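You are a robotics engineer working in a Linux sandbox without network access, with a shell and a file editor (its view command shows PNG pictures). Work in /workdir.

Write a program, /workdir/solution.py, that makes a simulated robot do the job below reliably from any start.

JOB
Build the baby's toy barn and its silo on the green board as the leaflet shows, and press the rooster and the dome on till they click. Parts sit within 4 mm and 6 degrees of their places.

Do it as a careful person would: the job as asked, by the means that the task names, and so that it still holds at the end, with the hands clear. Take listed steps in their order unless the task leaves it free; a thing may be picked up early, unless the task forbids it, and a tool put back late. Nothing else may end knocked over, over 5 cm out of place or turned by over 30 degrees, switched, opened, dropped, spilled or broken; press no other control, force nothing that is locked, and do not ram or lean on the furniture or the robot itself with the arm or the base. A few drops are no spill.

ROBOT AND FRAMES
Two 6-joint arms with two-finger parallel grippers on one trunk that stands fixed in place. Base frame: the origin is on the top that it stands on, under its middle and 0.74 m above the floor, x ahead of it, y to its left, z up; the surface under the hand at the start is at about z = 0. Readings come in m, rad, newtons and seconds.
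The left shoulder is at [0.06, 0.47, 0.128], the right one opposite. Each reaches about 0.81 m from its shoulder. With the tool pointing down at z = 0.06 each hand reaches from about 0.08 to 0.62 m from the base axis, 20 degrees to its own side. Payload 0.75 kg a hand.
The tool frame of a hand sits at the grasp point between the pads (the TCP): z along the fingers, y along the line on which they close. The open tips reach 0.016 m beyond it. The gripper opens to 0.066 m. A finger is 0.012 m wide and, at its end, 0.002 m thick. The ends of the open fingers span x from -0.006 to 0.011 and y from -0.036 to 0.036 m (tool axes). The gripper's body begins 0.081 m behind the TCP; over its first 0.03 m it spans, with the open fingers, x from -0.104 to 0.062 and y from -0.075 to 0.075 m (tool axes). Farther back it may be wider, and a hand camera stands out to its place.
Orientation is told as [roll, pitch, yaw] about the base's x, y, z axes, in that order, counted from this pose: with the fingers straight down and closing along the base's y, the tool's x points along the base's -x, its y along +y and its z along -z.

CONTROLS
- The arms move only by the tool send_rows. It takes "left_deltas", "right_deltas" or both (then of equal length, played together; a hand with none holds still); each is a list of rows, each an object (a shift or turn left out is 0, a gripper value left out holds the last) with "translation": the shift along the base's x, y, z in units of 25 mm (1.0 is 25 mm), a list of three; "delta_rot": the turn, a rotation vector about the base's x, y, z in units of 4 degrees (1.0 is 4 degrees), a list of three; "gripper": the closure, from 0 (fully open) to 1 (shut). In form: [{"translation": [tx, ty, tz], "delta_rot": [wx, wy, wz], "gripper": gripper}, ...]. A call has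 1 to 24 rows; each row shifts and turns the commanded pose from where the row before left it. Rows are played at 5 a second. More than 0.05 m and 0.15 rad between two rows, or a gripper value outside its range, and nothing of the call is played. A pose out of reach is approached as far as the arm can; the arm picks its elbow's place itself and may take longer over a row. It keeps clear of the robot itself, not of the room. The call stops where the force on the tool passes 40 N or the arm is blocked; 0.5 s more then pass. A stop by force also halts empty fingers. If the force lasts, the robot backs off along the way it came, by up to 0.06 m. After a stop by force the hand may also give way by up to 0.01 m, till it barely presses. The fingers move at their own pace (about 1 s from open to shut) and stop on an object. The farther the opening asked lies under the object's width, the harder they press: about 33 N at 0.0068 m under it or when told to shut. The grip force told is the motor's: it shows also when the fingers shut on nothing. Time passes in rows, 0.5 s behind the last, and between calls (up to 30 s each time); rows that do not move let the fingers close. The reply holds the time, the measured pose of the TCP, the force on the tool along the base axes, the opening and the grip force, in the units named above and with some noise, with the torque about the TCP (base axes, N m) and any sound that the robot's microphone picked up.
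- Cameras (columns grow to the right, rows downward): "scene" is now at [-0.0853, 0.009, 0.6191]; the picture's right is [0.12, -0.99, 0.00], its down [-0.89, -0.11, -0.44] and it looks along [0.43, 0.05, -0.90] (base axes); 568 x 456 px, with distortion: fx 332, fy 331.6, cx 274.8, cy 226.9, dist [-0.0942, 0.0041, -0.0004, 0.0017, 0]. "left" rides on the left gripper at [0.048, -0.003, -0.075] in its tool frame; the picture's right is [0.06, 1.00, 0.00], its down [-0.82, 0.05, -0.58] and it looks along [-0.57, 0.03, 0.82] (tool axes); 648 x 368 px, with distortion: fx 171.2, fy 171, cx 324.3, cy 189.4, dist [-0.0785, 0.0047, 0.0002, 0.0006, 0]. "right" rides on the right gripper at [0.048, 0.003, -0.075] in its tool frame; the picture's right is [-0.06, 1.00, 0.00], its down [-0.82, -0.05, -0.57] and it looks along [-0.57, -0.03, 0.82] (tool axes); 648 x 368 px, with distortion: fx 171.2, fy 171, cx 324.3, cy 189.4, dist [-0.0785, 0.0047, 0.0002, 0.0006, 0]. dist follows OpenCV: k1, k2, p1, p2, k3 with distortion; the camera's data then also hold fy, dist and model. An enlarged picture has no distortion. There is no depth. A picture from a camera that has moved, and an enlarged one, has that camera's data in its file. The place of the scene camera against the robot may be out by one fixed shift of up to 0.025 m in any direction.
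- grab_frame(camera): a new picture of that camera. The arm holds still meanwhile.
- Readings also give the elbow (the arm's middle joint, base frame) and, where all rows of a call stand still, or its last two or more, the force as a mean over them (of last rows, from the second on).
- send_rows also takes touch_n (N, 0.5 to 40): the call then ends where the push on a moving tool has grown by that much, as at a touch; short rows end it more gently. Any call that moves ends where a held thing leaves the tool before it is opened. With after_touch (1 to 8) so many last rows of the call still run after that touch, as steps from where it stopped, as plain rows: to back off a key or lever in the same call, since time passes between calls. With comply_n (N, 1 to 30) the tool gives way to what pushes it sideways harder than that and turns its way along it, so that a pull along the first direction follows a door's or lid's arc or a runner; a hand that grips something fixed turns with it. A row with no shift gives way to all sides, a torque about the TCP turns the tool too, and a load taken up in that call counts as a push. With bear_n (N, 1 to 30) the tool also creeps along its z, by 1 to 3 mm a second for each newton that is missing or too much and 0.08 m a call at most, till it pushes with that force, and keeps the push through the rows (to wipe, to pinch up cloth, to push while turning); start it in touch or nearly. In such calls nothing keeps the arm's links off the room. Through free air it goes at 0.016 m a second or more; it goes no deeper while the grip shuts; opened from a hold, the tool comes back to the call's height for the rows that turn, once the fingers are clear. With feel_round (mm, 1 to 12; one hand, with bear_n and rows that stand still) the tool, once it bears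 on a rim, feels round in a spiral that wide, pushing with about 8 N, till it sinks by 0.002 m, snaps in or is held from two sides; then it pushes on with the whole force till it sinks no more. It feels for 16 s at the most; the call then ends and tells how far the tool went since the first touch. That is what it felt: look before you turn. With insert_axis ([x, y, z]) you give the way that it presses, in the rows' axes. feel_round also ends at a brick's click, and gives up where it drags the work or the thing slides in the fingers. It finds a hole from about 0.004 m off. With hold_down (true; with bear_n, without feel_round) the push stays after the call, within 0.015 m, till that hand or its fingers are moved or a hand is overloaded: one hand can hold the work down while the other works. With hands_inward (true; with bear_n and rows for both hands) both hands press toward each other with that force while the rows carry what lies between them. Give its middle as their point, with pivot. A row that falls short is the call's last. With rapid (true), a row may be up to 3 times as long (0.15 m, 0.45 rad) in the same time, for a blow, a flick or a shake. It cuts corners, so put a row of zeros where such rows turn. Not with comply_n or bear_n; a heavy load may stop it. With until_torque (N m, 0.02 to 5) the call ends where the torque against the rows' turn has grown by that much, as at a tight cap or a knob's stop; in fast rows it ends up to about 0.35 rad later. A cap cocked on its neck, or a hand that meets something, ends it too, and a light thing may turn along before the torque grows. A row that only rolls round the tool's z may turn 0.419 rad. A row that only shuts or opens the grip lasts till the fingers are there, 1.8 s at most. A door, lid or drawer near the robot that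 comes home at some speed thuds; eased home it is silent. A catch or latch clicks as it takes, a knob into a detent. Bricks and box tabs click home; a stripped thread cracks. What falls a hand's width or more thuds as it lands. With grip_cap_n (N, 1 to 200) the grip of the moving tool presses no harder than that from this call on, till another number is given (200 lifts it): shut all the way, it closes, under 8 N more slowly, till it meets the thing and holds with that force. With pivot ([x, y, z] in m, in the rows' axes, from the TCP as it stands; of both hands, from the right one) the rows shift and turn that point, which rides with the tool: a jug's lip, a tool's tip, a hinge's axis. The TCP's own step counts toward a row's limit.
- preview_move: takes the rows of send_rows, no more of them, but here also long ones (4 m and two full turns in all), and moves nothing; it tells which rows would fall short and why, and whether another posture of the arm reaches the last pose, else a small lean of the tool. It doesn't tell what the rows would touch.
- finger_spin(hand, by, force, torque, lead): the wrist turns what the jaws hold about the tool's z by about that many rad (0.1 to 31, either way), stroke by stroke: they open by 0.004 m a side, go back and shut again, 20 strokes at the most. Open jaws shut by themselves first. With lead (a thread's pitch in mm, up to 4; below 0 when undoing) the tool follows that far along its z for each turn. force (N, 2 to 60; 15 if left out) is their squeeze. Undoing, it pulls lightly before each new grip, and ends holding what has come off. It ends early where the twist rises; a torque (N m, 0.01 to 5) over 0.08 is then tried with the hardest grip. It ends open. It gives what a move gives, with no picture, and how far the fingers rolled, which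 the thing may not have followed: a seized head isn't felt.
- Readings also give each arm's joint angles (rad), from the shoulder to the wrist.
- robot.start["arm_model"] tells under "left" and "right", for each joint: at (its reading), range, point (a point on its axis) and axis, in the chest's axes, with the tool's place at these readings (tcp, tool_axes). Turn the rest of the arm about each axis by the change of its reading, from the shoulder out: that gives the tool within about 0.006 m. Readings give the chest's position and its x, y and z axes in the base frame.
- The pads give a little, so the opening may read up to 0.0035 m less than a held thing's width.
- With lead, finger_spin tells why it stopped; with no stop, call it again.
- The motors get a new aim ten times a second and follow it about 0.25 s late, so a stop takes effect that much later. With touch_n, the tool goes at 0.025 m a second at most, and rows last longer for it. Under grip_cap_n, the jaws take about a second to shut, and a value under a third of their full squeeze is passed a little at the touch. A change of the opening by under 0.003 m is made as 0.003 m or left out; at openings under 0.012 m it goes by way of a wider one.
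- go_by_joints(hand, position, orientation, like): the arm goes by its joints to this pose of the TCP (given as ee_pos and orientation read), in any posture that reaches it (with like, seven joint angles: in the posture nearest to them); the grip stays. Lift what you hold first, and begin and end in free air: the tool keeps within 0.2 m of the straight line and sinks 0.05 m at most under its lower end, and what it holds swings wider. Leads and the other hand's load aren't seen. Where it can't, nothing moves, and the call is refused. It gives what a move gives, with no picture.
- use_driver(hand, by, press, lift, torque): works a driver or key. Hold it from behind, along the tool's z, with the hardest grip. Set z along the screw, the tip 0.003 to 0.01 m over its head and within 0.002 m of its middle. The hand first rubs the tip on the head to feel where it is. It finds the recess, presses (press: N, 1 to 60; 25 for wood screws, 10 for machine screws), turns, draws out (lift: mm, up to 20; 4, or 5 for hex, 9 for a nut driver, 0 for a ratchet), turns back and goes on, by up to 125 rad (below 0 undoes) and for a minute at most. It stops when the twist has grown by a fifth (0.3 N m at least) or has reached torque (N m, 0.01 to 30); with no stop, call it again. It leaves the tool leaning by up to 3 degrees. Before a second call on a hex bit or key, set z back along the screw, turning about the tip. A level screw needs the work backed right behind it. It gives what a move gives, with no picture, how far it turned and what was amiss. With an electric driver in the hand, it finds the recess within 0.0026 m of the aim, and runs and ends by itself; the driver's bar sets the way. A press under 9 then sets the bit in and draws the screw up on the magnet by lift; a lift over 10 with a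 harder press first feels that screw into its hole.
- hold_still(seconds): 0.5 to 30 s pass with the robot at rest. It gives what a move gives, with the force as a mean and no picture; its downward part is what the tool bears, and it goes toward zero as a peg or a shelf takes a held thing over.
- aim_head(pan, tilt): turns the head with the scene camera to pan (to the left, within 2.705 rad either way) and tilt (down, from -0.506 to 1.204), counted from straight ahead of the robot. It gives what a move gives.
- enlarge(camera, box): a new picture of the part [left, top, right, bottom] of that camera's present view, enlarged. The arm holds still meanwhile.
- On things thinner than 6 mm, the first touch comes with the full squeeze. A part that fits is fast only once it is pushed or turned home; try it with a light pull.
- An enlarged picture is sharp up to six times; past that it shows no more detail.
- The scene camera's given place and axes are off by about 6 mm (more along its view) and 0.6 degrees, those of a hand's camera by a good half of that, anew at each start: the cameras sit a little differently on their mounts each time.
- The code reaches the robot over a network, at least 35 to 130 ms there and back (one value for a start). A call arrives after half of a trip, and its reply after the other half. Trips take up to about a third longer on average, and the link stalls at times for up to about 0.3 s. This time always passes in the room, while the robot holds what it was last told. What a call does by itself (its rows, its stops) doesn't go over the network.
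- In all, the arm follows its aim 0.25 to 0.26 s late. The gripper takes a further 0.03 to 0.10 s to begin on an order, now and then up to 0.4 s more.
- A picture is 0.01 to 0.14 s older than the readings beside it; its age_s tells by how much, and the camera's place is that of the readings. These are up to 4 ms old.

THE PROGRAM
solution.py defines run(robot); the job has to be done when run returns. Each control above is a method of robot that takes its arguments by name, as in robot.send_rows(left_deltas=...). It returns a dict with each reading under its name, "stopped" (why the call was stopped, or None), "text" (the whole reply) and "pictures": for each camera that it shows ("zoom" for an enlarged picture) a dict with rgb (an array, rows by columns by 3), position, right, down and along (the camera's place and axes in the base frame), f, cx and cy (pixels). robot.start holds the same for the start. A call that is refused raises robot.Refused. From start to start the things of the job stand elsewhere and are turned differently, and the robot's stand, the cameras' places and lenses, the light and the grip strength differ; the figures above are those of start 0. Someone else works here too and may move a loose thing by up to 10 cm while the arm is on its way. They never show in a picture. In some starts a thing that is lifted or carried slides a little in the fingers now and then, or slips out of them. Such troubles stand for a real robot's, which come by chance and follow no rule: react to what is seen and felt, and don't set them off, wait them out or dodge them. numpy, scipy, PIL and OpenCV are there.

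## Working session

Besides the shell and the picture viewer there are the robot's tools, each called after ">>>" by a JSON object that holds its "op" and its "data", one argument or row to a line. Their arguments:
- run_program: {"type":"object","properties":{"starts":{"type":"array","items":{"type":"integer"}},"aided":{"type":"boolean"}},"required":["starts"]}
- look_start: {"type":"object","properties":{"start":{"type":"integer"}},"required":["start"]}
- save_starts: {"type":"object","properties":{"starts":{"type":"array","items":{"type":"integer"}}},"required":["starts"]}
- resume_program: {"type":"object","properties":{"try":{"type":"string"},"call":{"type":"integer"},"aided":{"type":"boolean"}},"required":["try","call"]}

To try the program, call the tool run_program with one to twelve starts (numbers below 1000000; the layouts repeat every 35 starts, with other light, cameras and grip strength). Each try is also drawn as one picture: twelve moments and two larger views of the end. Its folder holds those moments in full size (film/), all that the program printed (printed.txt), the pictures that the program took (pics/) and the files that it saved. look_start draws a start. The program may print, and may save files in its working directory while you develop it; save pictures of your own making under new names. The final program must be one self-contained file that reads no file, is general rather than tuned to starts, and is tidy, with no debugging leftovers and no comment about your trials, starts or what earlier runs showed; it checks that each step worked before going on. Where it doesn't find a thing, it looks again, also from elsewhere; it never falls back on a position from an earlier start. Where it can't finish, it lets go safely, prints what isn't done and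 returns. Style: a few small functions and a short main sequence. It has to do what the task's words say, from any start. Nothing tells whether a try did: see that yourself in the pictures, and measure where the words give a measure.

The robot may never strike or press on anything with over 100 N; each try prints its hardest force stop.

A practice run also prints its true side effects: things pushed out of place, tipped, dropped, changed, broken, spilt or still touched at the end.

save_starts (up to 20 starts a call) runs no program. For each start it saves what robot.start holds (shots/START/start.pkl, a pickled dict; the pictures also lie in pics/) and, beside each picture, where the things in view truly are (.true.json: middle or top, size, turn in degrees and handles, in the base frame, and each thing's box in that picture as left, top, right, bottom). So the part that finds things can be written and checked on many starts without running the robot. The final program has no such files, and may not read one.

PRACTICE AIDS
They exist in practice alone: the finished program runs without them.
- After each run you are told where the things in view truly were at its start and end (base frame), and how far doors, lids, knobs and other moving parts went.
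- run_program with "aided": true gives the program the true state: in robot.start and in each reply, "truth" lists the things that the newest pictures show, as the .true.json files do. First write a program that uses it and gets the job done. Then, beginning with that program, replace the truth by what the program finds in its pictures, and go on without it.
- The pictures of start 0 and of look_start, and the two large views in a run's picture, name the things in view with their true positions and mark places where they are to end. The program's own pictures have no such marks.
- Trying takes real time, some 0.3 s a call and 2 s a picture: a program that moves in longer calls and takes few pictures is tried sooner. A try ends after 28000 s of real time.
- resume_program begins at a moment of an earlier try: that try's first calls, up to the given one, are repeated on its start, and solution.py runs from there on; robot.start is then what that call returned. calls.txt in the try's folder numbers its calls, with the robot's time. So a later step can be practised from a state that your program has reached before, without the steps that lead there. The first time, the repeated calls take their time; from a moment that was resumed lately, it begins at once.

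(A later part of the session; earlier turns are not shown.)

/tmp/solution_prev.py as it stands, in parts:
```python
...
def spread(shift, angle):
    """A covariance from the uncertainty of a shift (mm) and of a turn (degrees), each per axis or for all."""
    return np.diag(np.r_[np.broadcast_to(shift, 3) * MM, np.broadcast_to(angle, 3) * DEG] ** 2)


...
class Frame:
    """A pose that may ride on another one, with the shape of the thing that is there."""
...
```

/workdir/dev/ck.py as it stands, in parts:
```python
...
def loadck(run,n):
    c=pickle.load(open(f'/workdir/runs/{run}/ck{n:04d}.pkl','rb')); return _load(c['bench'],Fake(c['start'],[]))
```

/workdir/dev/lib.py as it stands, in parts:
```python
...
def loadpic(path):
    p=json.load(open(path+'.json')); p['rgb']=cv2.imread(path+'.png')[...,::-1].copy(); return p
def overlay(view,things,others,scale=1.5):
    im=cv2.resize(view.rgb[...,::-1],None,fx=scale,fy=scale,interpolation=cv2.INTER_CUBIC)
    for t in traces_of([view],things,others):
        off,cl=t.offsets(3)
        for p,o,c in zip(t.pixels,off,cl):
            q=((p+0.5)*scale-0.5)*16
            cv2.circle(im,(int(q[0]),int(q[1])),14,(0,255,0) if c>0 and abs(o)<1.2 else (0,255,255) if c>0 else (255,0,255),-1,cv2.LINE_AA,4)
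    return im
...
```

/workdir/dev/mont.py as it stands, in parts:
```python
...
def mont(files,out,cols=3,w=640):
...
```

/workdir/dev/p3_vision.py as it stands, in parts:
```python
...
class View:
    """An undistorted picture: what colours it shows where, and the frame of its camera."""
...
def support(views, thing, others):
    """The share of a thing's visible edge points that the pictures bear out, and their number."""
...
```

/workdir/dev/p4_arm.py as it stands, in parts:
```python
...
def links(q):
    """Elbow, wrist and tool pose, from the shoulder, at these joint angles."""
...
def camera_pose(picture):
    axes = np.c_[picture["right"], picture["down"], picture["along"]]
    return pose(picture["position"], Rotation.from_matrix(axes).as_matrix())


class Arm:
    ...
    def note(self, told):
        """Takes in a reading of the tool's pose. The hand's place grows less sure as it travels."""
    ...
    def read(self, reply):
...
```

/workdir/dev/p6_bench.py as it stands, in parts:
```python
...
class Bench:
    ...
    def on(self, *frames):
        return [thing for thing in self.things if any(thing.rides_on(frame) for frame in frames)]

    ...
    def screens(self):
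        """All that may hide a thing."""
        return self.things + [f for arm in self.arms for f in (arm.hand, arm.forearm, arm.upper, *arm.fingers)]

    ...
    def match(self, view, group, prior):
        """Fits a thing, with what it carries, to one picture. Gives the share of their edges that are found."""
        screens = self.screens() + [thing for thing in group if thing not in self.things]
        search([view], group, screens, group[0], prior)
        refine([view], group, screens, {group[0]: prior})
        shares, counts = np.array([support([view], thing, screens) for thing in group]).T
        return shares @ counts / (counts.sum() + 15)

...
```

```bash
cd /workdir; cat dev/p1*.py dev/p2*.py; cat dev/x_debug.py dev/mkd.sh dev/mk.sh dev/rp.py dev/ck.py
```

```text
"""Builds the toy barn and its silo on the green board, in the leaflet's order.

Every part has an edge model. The models are fitted to the pictures of the head and hand
cameras, which gives the true poses of hands, parts and places; the arms are steered by those.
"""
import itertools
from collections import namedtuple
from operator import attrgetter

import cv2
import numpy as np
from scipy.linalg import block_diag
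from scipy.spatial import ConvexHull
from scipy.spatial.transform import Rotation

MM, DEG = 0.001, np.pi / 180
X, Y, Z = np.eye(3)
RANDOM = np.random.default_rng(0)


# ---------------------------------------------------------------- poses

def unit(v):
    return v / np.maximum(np.linalg.norm(v, axis=-1, keepdims=True), 1e-12)


def pose(place=(0, 0, 0), axes=np.eye(3)):
    T = np.zeros(np.broadcast_shapes(np.shape(place)[:-1], np.shape(axes)[:-2]) + (4, 4))
    T[..., :3, :3], T[..., :3, 3], T[..., 3, 3] = axes, place, 1
    return T


def about(axis, angles):
    """The poses turned by these angles about an axis."""
    cross, angles = np.cross(np.eye(3), axis), np.asarray(angles)[..., None, None]
    return pose(axes=np.eye(3) + np.sin(angles) * cross + (1 - np.cos(angles)) * (cross @ cross))


def turn(rotvec):
    return pose(axes=Rotation.from_rotvec(rotvec).as_matrix())


def inverse(T):
    return np.linalg.inv(T)


def carry(T, points):
    return points @ T[..., :3, :3].swapaxes(-1, -2) + (T[:3, 3] if T.ndim == 2 else T[..., None, :3, 3])


def moved(T, step):
    """T shifted by step[:3] and turned about its own origin by step[3:]."""
    return pose(T[:3, 3] + step[:3], turn(step[3:])[:3, :3] @ T[:3, :3])


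def gap(goal, T):
    """The step that moves T to the goal."""
    return np.r_[goal[:3, 3] - T[:3, 3], Rotation.from_matrix(goal[:3, :3] @ T[:3, :3].T).as_rotvec()]


def raised(T, height):
    return pose(np.multiply.outer(height, Z)) @ T


def heading(T):
    return np.arctan2(T[1, 0], T[0, 0])


def spread(shift, angle):
    """A covariance from the uncertainty of a shift (mm) and of a turn (degrees), each per axis or for all."""
    return np.diag(np.r_[np.broadcast_to(shift, 3) * MM, np.broadcast_to(angle, 3) * DEG] ** 2)


def play(frame, pivot, shift, angle):
    """The covariance of a frame that may shift and turn this much in the axes of a pivot, and about it."""
    axes = pivot[:3, :3]
    lever = np.block([[axes, np.cross(axes.T, frame.place - pivot[:3, 3]).T], [np.zeros((3, 3)), axes]])
    return lever @ spread(shift, angle) @ lever.T


# ---------------------------------------------------------------- shapes (drawn in mm, kept in m)

GREEN, RED, WHITE, GREY, BLUE, YELLOW, WOOD, BLACK = range(8)


def box(low, high):
    return np.array(list(itertools.product(*zip(low, high))), float)


def ring(radius, z, count=12):
    angles = np.arange(count) * 2 * np.pi / count
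    return np.c_[radius * np.cos(angles), radius * np.sin(angles), np.full(count, z)]


class Shape:
    """Points along a thing's edges, each with its two faces' normals, and convex blocks that fill the thing."""

    def __init__(self, spacing=3.0):
        self.spacing = spacing
        self.edges = np.zeros((0, 13))      # point, two normals, two colours, rounding, is it sharp
        self.blocks = []                    # the planes of each block
        self.corners = []                   # the corners of each block

    def add(self, points, first, second, colour, beyond=None, rounding=0.0, sharp=True):
        facts = [colour, colour if beyond is None else beyond, rounding * MM, sharp]
        columns = [points * MM, unit(np.array(first, float)), unit(np.array(second, float)), facts]
        rows = np.hstack([np.broadcast_to(c, (len(points), np.shape(c)[-1])) for c in columns])
        self.edges = np.vstack([self.edges, rows])

    def edge(self, a, b, first, second, colour, spacing=None, **more):
        count = max(2, round(np.linalg.norm(b - a) / (spacing or self.spacing)))
        self.add(a + np.outer((np.arange(count) + 0.5) / count, b - a), first, second, colour, **more)

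    def block(self, corners):
        corners = np.array(corners, float) * MM
        hull = ConvexHull(corners)
        self.blocks.append(np.unique(hull.equations.round(6), axis=0))
        self.corners.append(corners[hull.vertices])

    def prism(self, outline, low, high, colour, axes=np.eye(3), **more):
        """The edges of an anticlockwise outline drawn out from low to high along the last of the axes."""
        outline = np.array(outline, float)
        sides = np.roll(outline, -1, 0) - outline
        normals = unit(np.c_[sides[:, 1], -sides[:, 0]]) @ axes[:2]
        bottom, top = (outline @ axes[:2] + level * axes[2] for level in (low, high))
        for i in range(len(outline)):
            j = (i + 1) % len(outline)
            self.edge(bottom[i], bottom[j], -axes[2], normals[i], colour, **more)
            self.edge(top[i], top[j], axes[2], normals[i], colour, **more)
            if sides[i, 0] * sides[j, 1] > sides[i, 1] * sides[j, 0]:
                self.edge(bottom[j], top[j], normals[i], normals[j], colour, **more)

    def cuboid(self, low, high, colour, **more):
        (a, b, c), (d, e, f) = low, high
        self.prism([(a, b), (d, b), (d, e), (a, e)], c, f, colour, **more)
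        self.block(box(low, high))

    def lathe(self, profile, colour, centre=(0, 0, 0), count=60):
        """A turned shape; the profile lists (radius, height) upward along the outside."""
        profile = np.array(profile, float)
        sides = np.diff(profile, axis=0)
        normals = unit(np.c_[sides[:, 1], -sides[:, 0]])
        half = turn(np.pi / count * Z)[:3, :3]
        for i, normal in enumerate(normals):
            steps = max(1, round(np.linalg.norm(sides[i]) / min(self.spacing, 2)))
            faces = ring(*normal, count)
            for k in range(steps if abs(normal[0]) > 0.01 else 0):
                radius, z = profile[i] + sides[i] * (k + 0.5) / steps
                self.add(ring(radius, z, count) + centre, faces @ half, faces @ half.T, colour, sharp=False)
            if i:
                many = int(np.clip(2 * np.pi * profile[i, 0] / self.spacing, 20, count))
                self.add(ring(*profile[i], many) + centre, ring(*normals[i - 1], many), ring(*normal, many),
                         colour, sharp=normals[i - 1] @ normal < 0.5)

    def paint(self, outline, normal, colour, beyond):
        """The border of a patch of colour; it runs anticlockwise about the face's normal."""
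        outline = np.array(outline, float)
        for a, b in zip(outline, np.roll(outline, -1, 0)):
            out = 0.02 * unit(np.cross(b - a, normal))
            self.edge(a, b, normal - out, normal + out, colour, beyond=beyond)


class Frame:
    """A pose that may ride on another one, with the shape of the thing that is there."""

    def __init__(self, T, parent=None, shape=None, name=""):
        self.T, self.parent, self.shape, self.name = T, parent, shape, name

    @property
    def world(self):
        return self.T if self.parent is None else self.parent.world @ self.T

    @world.setter
    def world(self, T):
        self.T = T if self.parent is None else inverse(self.parent.world) @ T

    @property
    def place(self):
        return self.world[:3, 3]

    def attach(self, parent):
        world, self.parent = self.world, parent
        self.world = world

    @property
    def corners(self):
        return carry(self.world, np.vstack(self.shape.corners))

    def rides_on(self, other):
        return self is other or (self.parent is not None and self.parent.rides_on(other))


# ---------------------------------------------------------------- the toy

ACROSS_Y, ACROSS_X = np.array([X, Z, -Y]), np.array([Y, Z, X])
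SOCKETS = [(-110, 48), (-110, -48), (30, 48), (30, -48)]
BARN, PEG, PEG_TOP = np.array([-40, 0, 0]) * MM, np.array([100, 0, 0]) * MM, 130 * MM


def board_shape():
    shape = Shape(5)
    shape.prism([(-145, -80), (145, -80), (145, 80), (-145, 80)], 2.6, 22, GREEN)
    shape.block(box((-145, -80, 0), (145, 80, 20)))
    for (x, y), (out, along) in itertools.product(SOCKETS, ((X, Y), (Y, X), (-X, Y), (-Y, X))):
        middle = np.array([x, y, 20.6]) + 10.5 * out
        shape.edge(middle - 10.5 * along, middle + 10.5 * along, Z - out, -out, GREEN, spacing=1.5)
    shape.spacing = 2
    shape.lathe([(5, 22), (5, 129), (4, 130), (0, 130)], WOOD, PEG / MM, 24)
    shape.block(np.vstack([ring(5, 22), ring(5, 130)]) + PEG / MM)
    return shape


def post_shape():
    shape, outline = Shape(3), []
    for quarter in range(4):
        spin = turn(quarter * 90 * DEG * Z)
        outline += [spin[:2, :2] @ p for p in [(5.2, -3.55), (5.2, 3.55), (10, 3.55), (10, 10), (3.55, 10)]]
        shape.block(carry(spin, box((3.55, 3.55, 0), (10, 10, 99))))
    shape.block(box((-5.2, -5.2, 0), (5.2, 5.2, 99)))
    shape.prism(outline, 0, 99, WHITE, rounding=1.0)
    return shape


def holder_shape():
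    shape = Shape(5)
    shape.cuboid((-35, -110, 0), (35, 110, 19), WOOD)
    return shape


def wall_shape(half, windows):
    shape = Shape(3)
    shape.prism([(-half, 0), (half, 0), (half, 84), (-half, 84)], -3, 3, RED, ACROSS_Y, rounding=0.8)
    if windows:
        shape.block(box((-half, -3, 0), (half, 3, 84)))
        frames = [(x - 13, x + 13, 35.6, 64.1) for x in windows]
    else:
        doorway = (abs(shape.edges[:, 0]) < 31 * MM) & (shape.edges[:, 2] < MM)
        shape.edges = shape.edges[~doorway]
        for low, high in (((-half, -3, 0), (-25, 3, 84)), ((25, -3, 0), (half, 3, 84)), ((-25, -3, 58), (25, 3, 84))):
            shape.block(box(low, high))
        frames = [(-31.2, 31.2, 0, 64.2)]
    for a, b, low, high in frames:
        outline = np.array([(a, -3.3, low), (b, -3.3, low), (b, -3.3, high), (a, -3.3, high)])
        shape.paint(outline, -Y, WHITE, RED)
        shape.paint(outline * (-1, -1, 1), Y, WHITE, RED)
    shape.edges = shape.edges[(shape.edges[:, 9] == RED) | (shape.edges[:, 2] > MM / 2)]
    return shape


def stand_shape():
    shape = Shape(6)
    shape.cuboid((-70, -97, 0), (70, 97, 8), WOOD)
    for slot, side in itertools.product((-75, -25, 25, 75), (-12, 4)):
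        shape.cuboid((-70, slot + side, 8), (70, slot + side + 8, 22), WOOD)
    return shape


def roof_shape():
    shape = Shape(4)
    gable = [(-64.7, 0), (64.7, 0), (64.7, 6), (42, 42), (0, 60), (-42, 42), (-64.7, 6)]
    shape.prism(gable, -87, 87, GREY, ACROSS_X)
    shape.block([(x, y, z) for x in (-87, 87) for y, z in gable])
    shape.edges[shape.edges[:, 2] < MM / 10, 9:11] = WHITE
    shape.spacing = 2
    shape.cuboid((-15, -15, 50), (15, 15, 86), WHITE, rounding=1.0)
    shape.spacing = 1
    shape.lathe([(2.8, 86), (2.8, 96.4), (2.2, 97), (0, 97)], WOOD, count=24)
    shape.block(np.vstack([ring(2.8, 86, 6), ring(2.8, 97, 6)]))
    return shape


def rooster_shape():
    shape = Shape(1.5)
    body = [(-5.8, 17.2), (5.3, 17.2), (13, 23), (14.4, 30.3), (14.5, 44), (11.3, 46.8), (8, 44), (5.9, 34),
            (-7.3, 33.5), (-11, 44), (-18, 46.7), (-23.5, 42), (-23.7, 33.4)]
    shape.prism(body, -2.5, 2.5, YELLOW, ACROSS_Y, rounding=0.3)
    for piece in ((0, 1, 2, 3, 7, 8), (3, 4, 5, 6, 7), (0, 8, 9, 10, 11, 12)):
        shape.block([(body[i][0], y, body[i][1]) for i in piece for y in (-2.5, 2.5)])
    shape.prism([(14.4, 45.4), (15.2, 49.6), (11.4, 51.5), (6.6, 49.8), (8.4, 45.4)], -2, 2, RED, ACROSS_Y)
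    shape.lathe([(9 - 1e-3, 0), (9, 0), (9, 12), (4, 18.5)], YELLOW, count=40)
    shape.block(np.vstack([ring(9, 0), ring(9, 12), ring(4, 18.5)]))
    return shape


def drum_shape():
    shape = Shape(3)
    shape.lathe([(0, 0), (23.8, 0), (25, 1.2), (25, 46.8), (23.8, 48), (6.6, 48), (5.4, 45)], BLUE)
    for stripe, side in itertools.product((12, 36), (1, -1)):
        shape.add(ring(25.2, stripe + side, 30), ring(1, -0.02 * side, 30), ring(1, 0.02 * side, 30), WHITE, BLUE)
    shape.block(np.vstack([ring(25, 0.5, 16), ring(25, 47.5, 16)]))
    return shape


def dome_shape():
    shape, angles = Shape(3), np.linspace(0, np.pi / 2, 16)
    profile = [(0, 0), (26, 0)] + list(zip(26 * np.cos(angles), 13 + 21 * np.sin(angles)))
    shape.lathe(profile, WHITE, count=90)
    shape.block(np.vstack([ring(*profile[i]) for i in (1, 2, 6, 10, 14)]))
    return shape


def finger_shape(side):
    """One finger in the tool's axes, with its pad at y = 0."""
    shape, mirror = Shape(1.5), np.array([1, side, 1])
    front, back = np.array([7.8, 0, 16]), np.array([-2.1, 0, 16])
    ridge, spine = np.array([2.04, 4.32, -10]), np.array([-3.54, 1, -10])
    for a, b, first, second in ((front, back, Z, -Y),
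                                (front + 2 * Y, front + 2 * Y + 2 * ridge, np.cross(ridge, Y), np.cross(X, ridge)),
                                (back, back + 3 * spine, np.cross(Y, spine), np.cross(spine, X))):
        shape.edge(a * mirror, b * mirror, first * mirror, second * mirror, BLACK)
    tip = [front, back, front + 2 * Y, back + 2 * Y]
    shape.block(np.array(tip + [(22, 5, -45), (22, 29, -45), (-24, 5, -45), (-24, 20, -45)]) * mirror)
    shape.block(box((-26, 5, -81), (30, 42, -40)) * mirror)
    return shape


def leaflet_shape():
    shape = Shape(10)
    slope = np.array([X, [0, 0.454, 0.891], [0, -0.891, 0.454]])
    shape.prism([(-210, 0), (210, 0), (210, 297), (-210, 297)], -1, 0, WHITE, slope)
    shape.block([(x, y, z) for x in (-210, 210) for y, z in ((0, 0), (135, 265), (193, 0))])
    return shape


def fixtures_shape():
    """The camera mast and the far end of the table, in the base frame."""
    shape = Shape()
    shape.block(box((670, -900, 0), (900, 900, 150)))
    shape.block(np.vstack([box((-40, -35, 0), (35, 35, 0)), box((-170, -40, 700), (-50, 40, 700))]))
    shape.block(np.vstack([ring(60, 0, 8), ring(50, 30, 8)]))
    return shape


def foot_shape():
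    """The room round an arm's foot that the robot keeps its hands out of, from the shoulder."""
    shape = Shape()
    shape.block(np.vstack([ring(107, z, 20) for z in (-128, -42)]) + (7, 0, 0))
    shape.block(np.vstack([ring(48, z) for z in (-128, 28)]))
    return shape


SHAPES = {"leaflet": leaflet_shape(), "board": board_shape(), "post": post_shape(), "holder": holder_shape(),
          "stand": stand_shape(), "window wall": wall_shape(64.3, (-25.85, 25.85)),
          "end wall": wall_shape(42.3, (0,)), "door wall": wall_shape(64.3, ()), "roof": roof_shape(),
          "rooster": rooster_shape(), "drum": drum_shape(), "dome": dome_shape()}


# ================================================================ development only
import pickle, base64, traceback, time as _time
np.set_printoptions(precision=1, suppress=True, linewidth=200)
def st(d): return np.r_[d[:3]/MM,d[3:]/DEG]
def note(*a): print(*[st(x) if isinstance(x,np.ndarray) and x.shape==(6,) else x for x in a])
def overlay(view,things,others):
    im=view.rgb[...,::-1].copy()
    for t in traces_of([view],things,others):
        off,cl=t.offsets(3)
        for p,o,c in zip(t.pixels,off,cl):
            cv2.circle(im,(int(p[0]*16),int(p[1]*16)),12,(0,255,0) if c>0 and abs(o)<1.2 else (0,255,255) if c>0 else (255,0,255),-1,cv2.LINE_AA,4)
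    return im
class Spy:
    def __init__(s,robot): s.r=robot; s.start=robot.start; s.Refused=robot.Refused; s.n=0; s.t=0; s.truth={}; s.pics=[]
    def __getattr__(s,name):
        def call(**k):
            r=getattr(s.r,name)(**k); s.n+=1; s.t=r.get('t',s.t); s.last=r
            if r.get('stopped'): print(f'  STOPPED c{s.n} t{s.t}',r['stopped'],'|',' '.join(l for l in r['text'].split('\n') if 'width' in l or 'contact' in l or 'ee_pos' in l or 'joint' in l))
            for line in r['text'].split('\n'):
                if 'hear' in line.lower(): print(f'  SOUND c{s.n}',line)
            if name=='enlarge': s.pics.append(r['pictures']['zoom'])
            return r
        return call
def _save(b):
    ids={}; out=[]
    def enc(o):
        if isinstance(o,Spy): return ('robot',)
        for k,v in SHAPES.items():
            if o is v: return ('shape',k)
        if isinstance(o,(Bench,Arm,Frame,Shape)):
            if id(o) not in ids:
                ids[id(o)]=len(out); out.append(None); out[ids[id(o)]]=(type(o).__name__,{k:enc(v) for k,v in o.__dict__.items() if k not in('send',)})
            return ('ref',ids[id(o)])
        if isinstance(o,list): return ('list',[enc(v) for v in o])
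        return ('raw',o)
    enc(b); return pickle.dumps(out)
def _load(out,robot):
    out=pickle.loads(out); objs=[object.__new__(globals()[n]) for n,_ in out]
    def dec(e):
        return robot if e[0]=='robot' else SHAPES[e[1]] if e[0]=='shape' else objs[e[1]] if e[0]=='ref' else [dec(v) for v in e[1]] if e[0]=='list' else e[1]
    for o,(n,d) in zip(objs,out):
        o.__dict__.update({k:dec(v) for k,v in d.items()})
    return objs[0]
def _lens(r): return {'pictures':{k:dict(p,rgb=np.zeros(p['rgb'].shape[:2]+(0,))) for k,p in r.start['pictures'].items()}}
def _snap(bench,*args):
    bench.args=list(args); s=_save(bench); del bench.args; bench.robot.pics.clear(); return s
def _keep(tag,snap,robot):
    pickle.dump((snap,_lens(robot),[dict(p,rgb=cv2.imencode('.jpg',p['rgb'],[1,95])[1]) for p in robot.pics]),open(f'{tag}.pkl','wb'))
_n=[0]
_look=Bench.look
def look(self,arm,loose,points):
    other=self.other(arm); before={f:f.T.copy() for f in (arm.hand,other.hand,*loose)}; snap=_snap(self,arm,list(loose),list(loose.values()),points)
    views=_look(self,arm,loose,points); _n[0]+=1; _keep(f'L{_n[0]:03d}',snap,self.robot)
    s=f'L{_n[0]:03d} c{self.robot.n} t{self.robot.t:.0f} {arm.name[0]} hand{st(gap(arm.hand.T,before[arm.hand]))}'
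    if other.away: s+=f' obs{st(gap(other.hand.T,before[other.hand]))}'
    for f in loose: s+=f' {f.name[:5]}{st(gap(f.T,before[f]))}'+','.join('%.2f/%d'%support([v],f,self.screens()) for v in views)
    print(s.replace('  ',' ').replace('[ ','['),flush=True)
    return views
Bench.look=look
_spot=Bench.spot
def spot(self,group,wide,arm):
    snap=_snap(self,group,arm,wide.camera); ok=_spot(self,group,wide,arm); _n[0]+=1; root=group[0]
    self.robot.pics.insert(0,dict(rgb=wide.rgb,f=wide.f,cx=wide.centre[0]+.5,cy=wide.centre[1]+.5)); _keep(f'S{_n[0]:03d}',snap,self.robot)
    print(f'S{_n[0]:03d} c{self.robot.n}',root.name,ok,root.place*1000,'yaw %.1f'%(heading(root.world)/DEG),'up %.2f'%root.world[2,2],'pics',len(self.robot.pics)-1,arm and arm.name,flush=True)
    return ok
Bench.spot=spot
_settle=Arm.settle
def settle(self,goal,frame,shift,angle,*a):
    log=[]; send=self.send
    def spy(*b,**k):
        send(*b,**k); log.append(st(gap(inverse(goal)@frame.world,np.eye(4))))
    log.append(st(gap(inverse(goal)@frame.world,np.eye(4)))); self.send=spy
    try: _settle(self,goal,frame,shift,angle,*a)
    finally: del self.send
    tol=np.r_[np.broadcast_to(shift,3),np.broadcast_to(angle,3)]
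    print('     settle',len(log)-1,' '.join('%s%.1f'%('xyzabc'[abs(l/tol).argmax()],(l/tol)[abs(l/tol).argmax()]) for l in log))
Arm.settle=settle
_ck=globals().get('CK'); _ck=_ck and pickle.loads(base64.b64decode(_ck)); _only=globals().get('ONLY',99)
def _check(bench,what):
    r=bench.robot; print(f'==== {what} call {r.n} t{r.t:.0f}',flush=True)
    pickle.dump(dict(n=r.n,what=what,bench=_save(bench),start=_lens(r)),open(f'ck{r.n:04d}.pkl','wb'))
_build=build
def build(bench,step):
    _check(bench,f'STEP {STEPS.index(step)+1} {step[0]}')
    if STEPS.index(step)>=_only: raise Unfinished('enough')
    _build(bench,step)
_recover=recover
def recover(bench):
    _check(bench,'RECOVER'); _recover(bench)
if _ck:
    def prepare(bench):
        if _ck['what']=='RECOVER': recover(bench)
    def _init(self,robot):
        b=_load(_ck['bench'],robot); self.__dict__=b.__dict__; robot.start=_ck['start']; robot.n=_ck['n']
    Bench.__init__=_init
_run=run
def run(robot):
    import sys, builtins
    log=open('log.txt','w'); brief=[]
    def quiet(*a,**k):
        line=' '.join(map(str,a)); log.write(line+'\n'); log.flush()
        if line.startswith(('Mishap','Stopped','Not done','Done','Traceback')): builtins.print(line[-600:])
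    globals()['print']=quiet
    try: _run(Spy(robot))
    except Exception: print('Traceback '+traceback.format_exc())
#!/bin/bash
# mkd.sh [checkpoint.pkl|-] [last step] [extra files]: solution.py with debugging, optionally resuming from a checkpoint
cd /workdir; echo > /tmp/ck.py
if [ -n "$1" ] && [ "$1" != "-" ]; then echo "CK='$(base64 -w0 $1)'" >> /tmp/ck.py; python3 -c "import pickle;print('resume at call',pickle.load(open('$1','rb'))['n'])"; fi
[ -n "$2" ] && echo "ONLY=$2" >> /tmp/ck.py
shift; shift
dev/mk.sh "$@" /tmp/ck.py dev/x_debug.py
#!/bin/bash
# mk.sh [extra files]: solution.py = p*.py + extras; without extras the note(...) lines are left out
cd /workdir
if [ $# -eq 0 ]; then cat dev/p[0-9]*.py | grep -v '^ *note(' > solution.py; else cat dev/p[0-9]*.py "$@" > solution.py; fi
python3 -m py_compile solution.py && wc -l solution.py
"""replay: python3 dev/rp.py RUN L012 L013 ... -> view/a.jpg ; re-runs the present look()/spot() on the saved pictures"""
exec(open('/workdir/dev/lib.py').read())
_src=open('/workdir/dev/x_debug.py').read()
class Spy: pass
exec(_src[_src.index('def _save(b):'):_src.index('def _lens(r)')])
class Fake:
    def __init__(s,start,pics): s.start=start; s.pics=pics; s.i=0
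    def enlarge(s,camera,box):
        p=s.pics[min(s.i,len(s.pics)-1)]; s.i+=1; return {'pictures':{'zoom':p}}
def load(run,tag):
    d=glob.glob(f'/workdir/runs/{run}*')[0]
    snap,start,pics=pickle.load(open(f'{d}/{tag}.pkl','rb'))
    for p in pics: p['rgb']=cv2.imdecode(p['rgb'],1)
    return _load(snap,Fake(start,pics)),pics
def replay(run,tag,scale=1,draw=True):
    b,pics=load(run,tag)
    if tag[0]=='L':
        arm,fs,cs,points=b.args; loose={f:c*scale for f,c in zip(fs,cs)}; before={f:f.T.copy() for f in (arm.hand,*fs)}
        views=b.look(arm,loose,points); things=b.on(*fs)
        print(tag,'hand',st(gap(arm.hand.T,before[arm.hand])),*[f'{f.name}{st(gap(f.T,before[f]))}'+'%.2f/%d'%support(views,f,b.screens()) for f in fs])
    else:
        things,arm,cam=b.args; b.robot.i=1; wide=View(pics[0],cam); ok=b.spot(things,wide,arm)
        print(tag,things[0].name,ok,things[0].place*1000); p=pics[min(b.robot.i,len(pics))-1]
        views=[wide,View(p,arm.camera if arm else Frame(b.level@camera_pose(p)))] if len(pics)>1 else [wide]
    ims=[overlay(v,things,b.screens(),1) if draw else v.rgb[...,::-1] for v in views]; h=max(i.shape[0] for i in ims)
    im=np.hstack([np.pad(i,((0,h-i.shape[0]),(0,0),(0,0))) for i in ims]); cv2.putText(im,tag,(3,16),0,.6,(0,255,255),1)
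    return im
if __name__=='__main__':
    np.set_printoptions(precision=1)
    mont([replay(sys.argv[1],t) for t in sys.argv[2:]],'/workdir/view/a.jpg',2,800)
"""loadck('020_start1',435) -> bench"""
__name__='lib'
exec(open('/workdir/dev/rp.py').read())
def loadck(run,n):
    c=pickle.load(open(f'/workdir/runs/{run}/ck{n:04d}.pkl','rb')); return _load(c['bench'],Fake(c['start'],[]))
```

```bash
cd /workdir; ls runs | tail -20; for s in 1 49 51; do echo "--- $s"; grep -n -A14 '==== RECOVER' runs/023_start$s/log.txt | tail -40 | cut -c1-220; done
```

```text
020_start4
020_start9
021_start1
022_start1
022_start2
022_start4
023_start1
023_start42
023_start48
023_start49
023_start51
023_start56
023_start59
023_start60
023_start61
023_start65
023_start66
023_start69
024_start4
024_start69
--- 1
52:==== RECOVER call 125 t203
53-==== STEP 2 post call 140 t228
54-L033 c141 t228 l hand[-0.5 -0.2 0.4 -0. -0. -0. ] post[0.2 -0.1 -0.7 -0.1 1. -0. ]0.98/86
55-L034 c146 t239 l hand[-0.3 -1.7 -0.5 -0.4 -0.1 -0. ] obs[0.3 0. -0.2 0.1 -0. -0. ] board[0. -0.1 0.1 -0. -0.  0.1]0.93/109,0.92/256,0.92/346 post[-0.9 0.1 -0.4 -0.1 -0.8 -0. ]0.84/132,0.83/86,0.77/198
56-   miss [ 1.3  3.7 31.6  0.7  0.1 -0.2]
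57-     settle 4 y5.6 z-1.9 y1.5 y1.5 x-0.4
58-L035 c154 t247 l hand[0.2 1.2 -0.4 0.2 0.1 0.1] obs[-0.2 1.4 -1.8 -0.2 -0.1 -0. ] board[0.2 0.2 -0. -0.  0. -0. ]0.93/73,0.93/134,0.80/124 post[0.3 -0. -0.2 -0.2 0.2 -0.1]0.87/132,0.77/86,0.72/199
59-   miss [ 0.1 -1.3 -0.3  0.1 -0.2  0.1]
60-     settle 2 y-2.7 y-2.1 z0.5
61-L036 c159 t250 l hand[0.3 -0.1 0.1 -0.  0. -0. ] obs[-0.1 0.3 0.1 0. -0. -0. ] board[0.1 0. -0.  0.  0. -0. ]0.79/84,0.96/132,0.78/130 post[0.1 0.  0.2 -0.2 0. -0.1]0.88/132,0.80/86,0.73/200
62-   miss [-0.3 -0.   0.7  0.3  0.   0.5]
63-L037 c163 t253 l hand[-0.2 -0.1 0.2 0.1 -0. -0. ] obs[-0.1 0.1 -0.1 -0.  0. -0. ] board[-0.2 0.  0.  0.  0.  0. ]0.90/63,0.94/135,0.81/99 post[-0.3 0.  0.3 -0.1 -0.5 -0.1]0.87/111,0.76/72,0.71/174
64-   sunk [ 0.3 -0.1 -7.   0.4 -0.3  0.5] F [-3.6  2.8  1.1]
65-   lower [ 0.3 -0.1  7.   0.4 -0.3  0.5] F [-3.6  2.8  1.1]
66-L038 c167 t256 l hand[0.3 -0.3 -0. -0.1 -0. -0. ] obs[-0.1 0.2 0. -0. -0. -0. ] board[0.1 0.  0.  0.  0. -0. ]0.82/73,0.95/148,0.90/140 post[0.4 -0.  0.3 -0.1 -0. -0.1]0.94/103,0.75/68,0.68/161
--
354:==== RECOVER call 769 t1064
355-S160 c780 drum False [ 193.  -175.8   25. ] yaw 170.0 up 0.00 pics 0 None
356-S161 c782 drum False [ 192.4 -177.6   25. ] yaw 170.0 up 0.00 pics 0 None
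357-S162 c784 drum False [ 195.6 -172.7   25. ] yaw 170.0 up 0.00 pics 0 None
358-S163 c786 drum False [0. 0. 0.] yaw 0.0 up 1.00 pics 0 right
359-S164 c788 drum False [0. 0. 0.] yaw 0.0 up 1.00 pics 0 right
360-S165 c790 drum False [0. 0. 0.] yaw 0.0 up 1.00 pics 0 right
361-S166 c792 drum False [ 191.3 -181.    25. ] yaw 170.0 up 0.00 pics 0 right
362-S167 c795 drum False [0. 0. 0.] yaw 0.0 up 1.00 pics 0 left
363-S168 c797 drum False [0. 0. 0.] yaw 0.0 up 1.00 pics 0 left
364-S169 c800 drum False [ 180.3 -174.1   34.1] yaw 69.5 up 0.01 pics 1 left
365-S170 c803 drum False [ 192.6 -186.3   28.1] yaw 101.5 up -0.00 pics 1 left
366-Stopped: not found: drum
367-Not done: drum
--- 49
113-LEG post left cost 7.5 spot False axis [-1.   0.  -0.1] [ 4.2  0.  45.9]
114-L065 c285 t431 l hand[0.3 -0.8 0.3 -0.4 0.5 0. ] post[-0.1 -0.5 0.1 0.7 -1.2 0.3]0.98/129,0.99/164
115-L066 c288 t433 l hand[0.3 0.5 -0.4 -0.1 0. -0.1] post[0. -0.1 0.  0.  0.1 -0.1]1.00/72,0.99/98
116-     settle 0 z-1.6
117-L067 c293 t439 l hand[-0.2 -0.3 0.3 0.1 -0.1 0.1] post[-0.1 -0.  0.2 -0. -0.2 0.2]0.88/49,0.98/98
118-HANDOVER direct inf pass 0.8
119-L068 c298 t454 l hand[0.5 -1.4 0.2 0.  0.1 -0.2] post[0.1 -0.1 0.1 -0.1 -0.  0.2]0.71/196,0.99/98
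120-L069 c302 t458 r hand[0.6 -1.5 -0.1 -0.2 -0.1 0.1] obs[0.5 0.1 -0.7 0.1 0.2 -0.1] post[-0.  0.1 0.1 -0.3 -0.1 0. ]0.71/196,0.96/101,0.97/98
121-L070 c306 t460 r hand[0.2 -0.2 0. -0.1 -0.  0. ] obs[0.2 -0.1 -0.4 0.  0. -0. ] post[-0. -0.1 0.1 -0.1 0.  0. ]0.67/190,0.98/98,0.95/86
--
318:==== RECOVER call 723 t993
319-==== STEP 11 drum call 735 t1005
320-LEG drum left cost 1.6 spot False axis [ 0.1 -0.6 -0.8] [-0.4  2.1 41.1]
321-L153 c738 t1019 l hand[0.2 -0.2 0.  0.1 -0.1 0. ] drum[-0.2 -0.  0.3 -0.1 -0.  0.8]0.61/76,0.64/163
322-L154 c741 t1021 l hand[0.2 -0.1 0.2 -0.1 -0.  0. ] drum[0.1 -0.  0.  0.  0. -0. ]0.59/59,0.53/163
323-     settle 0 z0.6
324-L155 c746 t1027 l hand[0. -0.1 0.1 0.  0. -0. ] drum[-0.4 0.3 0.5 -0.1 -0.  0.1]0.95/20,0.64/159
325-L156 c751 t1038 l hand[-0.7 0.4 -0.5 0.1 -0.1 0.5] obs[1.2 -2.2 -2. -0.2 0.2 0. ] board[-0.1 0.1 0.1 0. -0.  0.1]0.87/325,0.92/187,0.76/156 drum[0.  0. -0.  0.1 -0. -0.1]0.80/135,0.65/158,0.74/142
326-   miss [ 0.1  1.3 26.   0.2  0.7  0.2]
327-     settle 2 z-3.2 x1.4 z-1.0
328-L157 c757 t1044 l hand[-0.1 0.2 0.3 -0.1 -0. -0.1] obs[0.9 1.2 0.6 0.2 -0.2 0.2] board[-0.2 0.2 0.3 0.  0. -0.2]1.00/104,0.92/165,0.76/50 drum[0.1 -0.1 0.1 0.2 0.1 -0.1]0.81/135,0.59/158,0.84/141
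329-   miss [-0.4 -0.4 -1.5 -0.1  0.3  0. ]
330-L158 c761 t1047 l hand[-0.2 -0.3 -0.1 0.1 -0.1 -0.1] obs[0.4 0.5 -0.1 0. -0.  0.1] board[-0.1 0.  0.1 -0.  0. -0. ]1.00/97,0.90/164,0.83/47 drum[-0. -0.1 0.  0.1 -0. -0.1]0.82/134,0.63/158,0.86/136
331-   sunk [-0.5 -0.1 -2.6  0.   0.4 -0.1] F [ 0.6 -0.8  2.5]
332-   lower [ -0.5  -0.1 105.2   0.    0.4  -0.1] F [ 0.6 -0.8  2.5]
--
390:==== RECOVER call 875 t1210
391-S183 c885 drum False [328.  -43.2  25. ] yaw 170.0 up 0.00 pics 0 None
392-S184 c887 drum False [329.5 -40.6  25. ] yaw 170.0 up 0.00 pics 0 None
393-S185 c889 drum False [327.6 -39.   25. ] yaw 170.0 up 0.00 pics 0 None
394-S186 c891 drum False [0. 0. 0.] yaw 0.0 up 1.00 pics 0 right
395-S187 c893 drum False [0. 0. 0.] yaw 0.0 up 1.00 pics 0 right
396-S188 c895 drum False [0. 0. 0.] yaw 0.0 up 1.00 pics 0 right
397-S189 c897 drum False [0. 0. 0.] yaw 0.0 up 1.00 pics 0 right
398-S190 c901 drum False [0. 0. 0.] yaw 0.0 up 1.00 pics 0 left
399-S191 c903 drum False [0. 0. 0.] yaw 0.0 up 1.00 pics 0 left
400-S192 c905 drum False [320.5 -48.7  25. ] yaw 170.0 up 0.00 pics 0 left
401-S193 c907 drum False [0. 0. 0.] yaw 0.0 up 1.00 pics 0 left
402-Stopped: not found: drum
403-Not done: drum
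--- 51
300:==== RECOVER call 653 t882
301-S140 c665 drum True [ 265.4 -367.3    0.6] yaw 7.7 up 1.00 pics 1 None
302-==== STEP 12 drum call 667 t892
303-LEG drum right cost 0.8 spot False axis [ 0.  0. -1.] [-1.3 -2.2 41. ]
304-L141 c670 t896 r hand[-1.  0.1 0.5 -0.1 -0.1 0. ] drum[0.5 -0.4 -0.8 0.  0.2 -1.1]0.86/152,0.72/124
305-L142 c673 t898 r hand[-0.3 0.3 -0.3 0.  0.  0. ] drum[-0.1 -0. -0.  0.  0.  0.2]0.85/114,0.59/125
306-     settle 1 x1.6 y-0.4
307-L143 c679 t906 r hand[0.3 -0.1 0.2 0. -0.1 -0. ] drum[-0.2 -0.1 0.2 -0. -0.1 -0. ]0.83/93,0.56/133
308-L144 c685 t921 r hand[0.1 0.4 -1.2 0.2 0.2 -0.1] obs[0.4 0.5 -0.7 -0.1 -0.2 -0.1] board[-0.  0.1 -0.  0.  0. -0. ]0.93/308,1.00/45,0.93/101 drum[0.2 -0.1 -0.1 0. -0.  0. ]0.77/140,0.75/133,0.70/129
309-   miss [ 0.4 -1.  27.9  0.6 -0.1  0. ]
310-     settle 1 y-3.0 y-0.3
311-L145 c690 t926 r hand[-0.1 -0.6 1.1 0.  0. -0.1] obs[0.  0.2 0.1 -0. -0. -0.2] board[0. -0.  0.1 -0.  0.  0. ]0.64/59,1.00/45,0.91/58 drum[-0.1 -0.  0.1 0. -0.1 -0. ]0.87/136,0.80/133,0.77/132
312-   miss [-0.3  0.4  0.5 -0.3  0.   0. ]
313-L146 c694 t928 r hand[-0.2 0.1 0.1 0. -0.1 0. ] obs[0.1 0.1 0.3 0. -0. -0.1] board[0.  0.2 0.1 -0.  0.  0. ]0.53/40,1.00/43,0.89/44 drum[-0.1 0.  0.1 -0. -0.1 0. ]0.92/134,0.76/133,0.76/131
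314-   sunk [-0.1  0.5 -8.2  0.6  0.1 -0. ] F [-5.2 -7.1 -2.1]
--
346:==== RECOVER call 752 t1007
347-S159 c763 drum False [0. 0. 0.] yaw 0.0 up 1.00 pics 0 None
348-S160 c765 drum False [0. 0. 0.] yaw 0.0 up 1.00 pics 0 None
349-S161 c767 drum False [0. 0. 0.] yaw 0.0 up 1.00 pics 0 None
350-S162 c769 drum False [0. 0. 0.] yaw 0.0 up 1.00 pics 0 right
351-S163 c771 drum False [0. 0. 0.] yaw 0.0 up 1.00 pics 0 right
352-S164 c774 drum False [298.  -34.6  26.4] yaw 109.2 up 0.00 pics 1 right
353-S165 c776 drum False [0. 0. 0.] yaw 0.0 up 1.00 pics 0 right
354-S166 c779 drum False [0. 0. 0.] yaw 0.0 up 1.00 pics 0 left
355-S167 c782 drum False [0. 0. 0.] yaw 0.0 up 1.00 pics 0 left
356-S168 c784 drum False [306.2 -70.2  25. ] yaw 170.0 up 0.00 pics 0 left
357-S169 c786 drum False [312.8 -67.1  25. ] yaw 170.0 up 0.00 pics 0 left
358-Stopped: not found: drum
359-Not done: drum
```

```bash
cd /workdir; ls runs/023_start1 | head -8; ls runs/023_start1/pics | tail -60 | head -40; tail -40 runs/023_start1/calls.txt | cut -c1-150 | head -20; cat dev/lib.py dev/mont.py
```

```text
L002.pkl
L003.pkl
L004.pkl
L005.pkl
L006.pkl
L007.pkl
L008.pkl
L009.pkl
797_zoom.json
797_zoom.png
799_zoom.json
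799_zoom.png
800_zoom.json
800_zoom.png
801_zoom.json
801_zoom.png
803_zoom.json
803_zoom.png
804_zoom.json
804_zoom.png
805_zoom.json
805_zoom.png
808_zoom.json
808_zoom.png
809_zoom.json
809_zoom.png
810_zoom.json
810_zoom.png
817_zoom.json
817_zoom.png
818_zoom.json
818_zoom.png
819_zoom.json
819_zoom.png
826_zoom.json
826_zoom.png
827_zoom.json
827_zoom.png
828_zoom.json
828_zoom.png
830_zoom.json
830_zoom.png
832_zoom.json
832_zoom.png
834_zoom.json
834_zoom.png
836_zoom.json
836_zoom.png
768 1063.8 s enlarge
769 1064.0 s enlarge
770 1066.7 s hold_still
771 1071.1 s send_rows
772 1076.6 s send_rows
773 1078.2 s send_rows
774 1079.1 s go_by_joints
775 1079.9 s go_by_joints
776 1080.0 s enlarge
777 1080.8 s enlarge
778 1081.2 s enlarge
779 1082.4 s aim_head
780 1082.5 s enlarge
781 1084.0 s aim_head
782 1084.1 s enlarge
783 1086.0 s aim_head
784 1086.1 s enlarge
785 1089.6 s send_rows
786 1089.7 s enlarge
787 1092.9 s send_rows
import glob,pickle,json,sys,time
for _f in sorted(glob.glob('/workdir/dev/p[0-9]*.py')): exec(compile(open(_f).read(),_f,'exec'))
np.set_printoptions(precision=2,suppress=True,linewidth=200)
sys.path.insert(0,'/workdir/dev')
from mont import mont
def campose(p):
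    A=np.c_[p['right'],p['down'],p['along']]; u,_,vt=np.linalg.svd(A); return pose(p['position'],u@vt)
def undist(p,f=None):
    if 'dist' not in p: return p
    K=np.array([[p['f'],0,p['cx']],[0,p['fy'],p['cy']],[0,0,1]]); K2=K.copy(); K2[1,1]=p['f']
    q=dict(p); q['rgb']=cv2.undistort(p['rgb'],K,np.array(p['dist']),None,K2); del q['dist']; return q
def loadpic(path):
    p=json.load(open(path+'.json')); p['rgb']=cv2.imread(path+'.png')[...,::-1].copy(); return p
def overlay(view,things,others,scale=1.5):
    im=cv2.resize(view.rgb[...,::-1],None,fx=scale,fy=scale,interpolation=cv2.INTER_CUBIC)
    for t in traces_of([view],things,others):
        off,cl=t.offsets(3)
        for p,o,c in zip(t.pixels,off,cl):
            q=((p+0.5)*scale-0.5)*16
            cv2.circle(im,(int(q[0]),int(q[1])),14,(0,255,0) if c>0 and abs(o)<1.2 else (0,255,255) if c>0 else (255,0,255),-1,cv2.LINE_AA,4)
    return im
def st(d): return np.r_[d[:3]/MM,d[3:]/DEG]
def truth_of(start):
    th={}
    for c in ['scene','left','right']:
        for t in json.load(open(f'/workdir/shots/{start%35}/pics/000_{c}.true.json'))['things']: th[(t['name'],tuple(t['centre']))]=t
    return list(th.values())
NAME={'barn board':'board','corner post':'post','post holder':'holder','slotted stand':'stand','barn roof':'roof','rooster vane':'rooster','silo drum':'drum','silo dome':'dome'}
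def true_frames(tr):
    out=[]
    for t in tr:
        n=NAME.get(t['name'],t['name'])
        if n not in SHAPES: continue
        T=pose(t['centre'])@turn(t['yaw']*DEG*Z)@turn(t['tilt']*DEG*X)@pose((0.0015 if n=='rooster' else 0,0,-t['size'][2]/2))
        if not t['tilt']: T[2,3]=t['foot_top_z'][0]
        out.append(Frame(T,None,SHAPES[n],n))
    return out
def note(*a): pass
import sys,cv2,numpy as np
def mont(files,out,cols=3,w=640):
    L=[]
    for f in files:
        im=cv2.imread(f) if isinstance(f,str) else f
        im=cv2.resize(im,(w,int(im.shape[0]*w/im.shape[1])),interpolation=cv2.INTER_AREA if im.shape[1]>w else cv2.INTER_CUBIC)
        if isinstance(f,str): cv2.putText(im,f.split('/')[-1][:-4],(3,14),0,0.5,(0,255,255),1)
        L.append(im)
    rows=[]
    for i in range(0,len(L),cols):
        R=L[i:i+cols]; h=max(x.shape[0] for x in R)
        R=[np.pad(x,((0,h-x.shape[0]),(0,0),(0,0))) for x in R]+[np.zeros((h,w,3),np.uint8)]*(cols-len(R))
        rows.append(np.hstack(R))
    cv2.imwrite(out,np.vstack(rows))
if __name__=='__main__':
    mont(sys.argv[3:],'/workdir/view/a.jpg',int(sys.argv[1]),int(sys.argv[2]))
```

```bash
cd /workdir; cat > /tmp/a.py <<'E'
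exec(open('/workdir/dev/ck.py').read())
ims=[]
for run,n in (('023_start1',769),('023_start49',875),('023_start51',752)):
    b=loadck(run,n)
    for a in b.arms: a.joints=a.home; a.note(a.shoulder@links(a.home)[2])
    fs=sorted(glob.glob(f'/workdir/runs/{run}/pics/*_zoom.json'),key=lambda f:int(f.split('/')[-1].split('_')[0]))
    calls=[l.split() for l in open(f'/workdir/runs/{run}/calls.txt')]
    k=[i for i,c in enumerate([c for c in calls if c[-1]=='enlarge']) if int(c[0])>n][0]
    p=loadpic(fs[k][:-5]); v=View(p,Frame(b.level@camera_pose(p)))
    b.match(v,b.on(b.board),spread((2,2,.5),(.1,.1,1)))
    print(run,[(t.name,'%.2f/%d'%support([v],t,b.screens())) for t in b.on(b.board)])
    ims+= [overlay(v,b.on(b.board),b.screens(),2)]
mont(ims,'/workdir/view/a.jpg',2,900)
E
python3 /tmp/a.py
```

```text
023_start1 [('board', '0.97/180'), ('door wall', '0.00/0'), ('end wall', '0.00/0'), ('end wall', '0.80/20'), ('window wall', '0.00/0'), ('post', '0.00/0'), ('post', '0.86/81'), ('post', '0.00/0'), ('post', '0.69/67'), ('roof', '0.96/427'), ('drum', '0.37/115'), ('drum', '0.48/109'), ('dome', '0.97/74'), ('rooster', '0.49/205')]
023_start49 [('door wall', '0.00/0'), ('end wall', '0.00/0'), ('end wall', '0.00/0'), ('window wall', '0.00/0'), ('post', '0.00/0'), ('post', '0.00/0'), ('post', '0.00/0'), ('post', '0.00/0'), ('roof', '0.00/0'), ('rooster', '0.00/0'), ('dome', '0.00/0'), ('drum', '0.13/30'), ('drum', '0.11/47'), ('board', '0.75/51')]
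023_start51 [('board', '0.92/272'), ('door wall', '0.00/0'), ('end wall', '0.00/0'), ('end wall', '0.95/22'), ('window wall', '0.76/37'), ('post', '0.84/120'), ('post', '0.83/71'), ('post', '0.66/83'), ('post', '0.00/0'), ('roof', '0.82/402'), ('drum', '0.28/32'), ('dome', '0.99/73'), ('rooster', '0.76/194'), ('drum', '0.37/59')]
```

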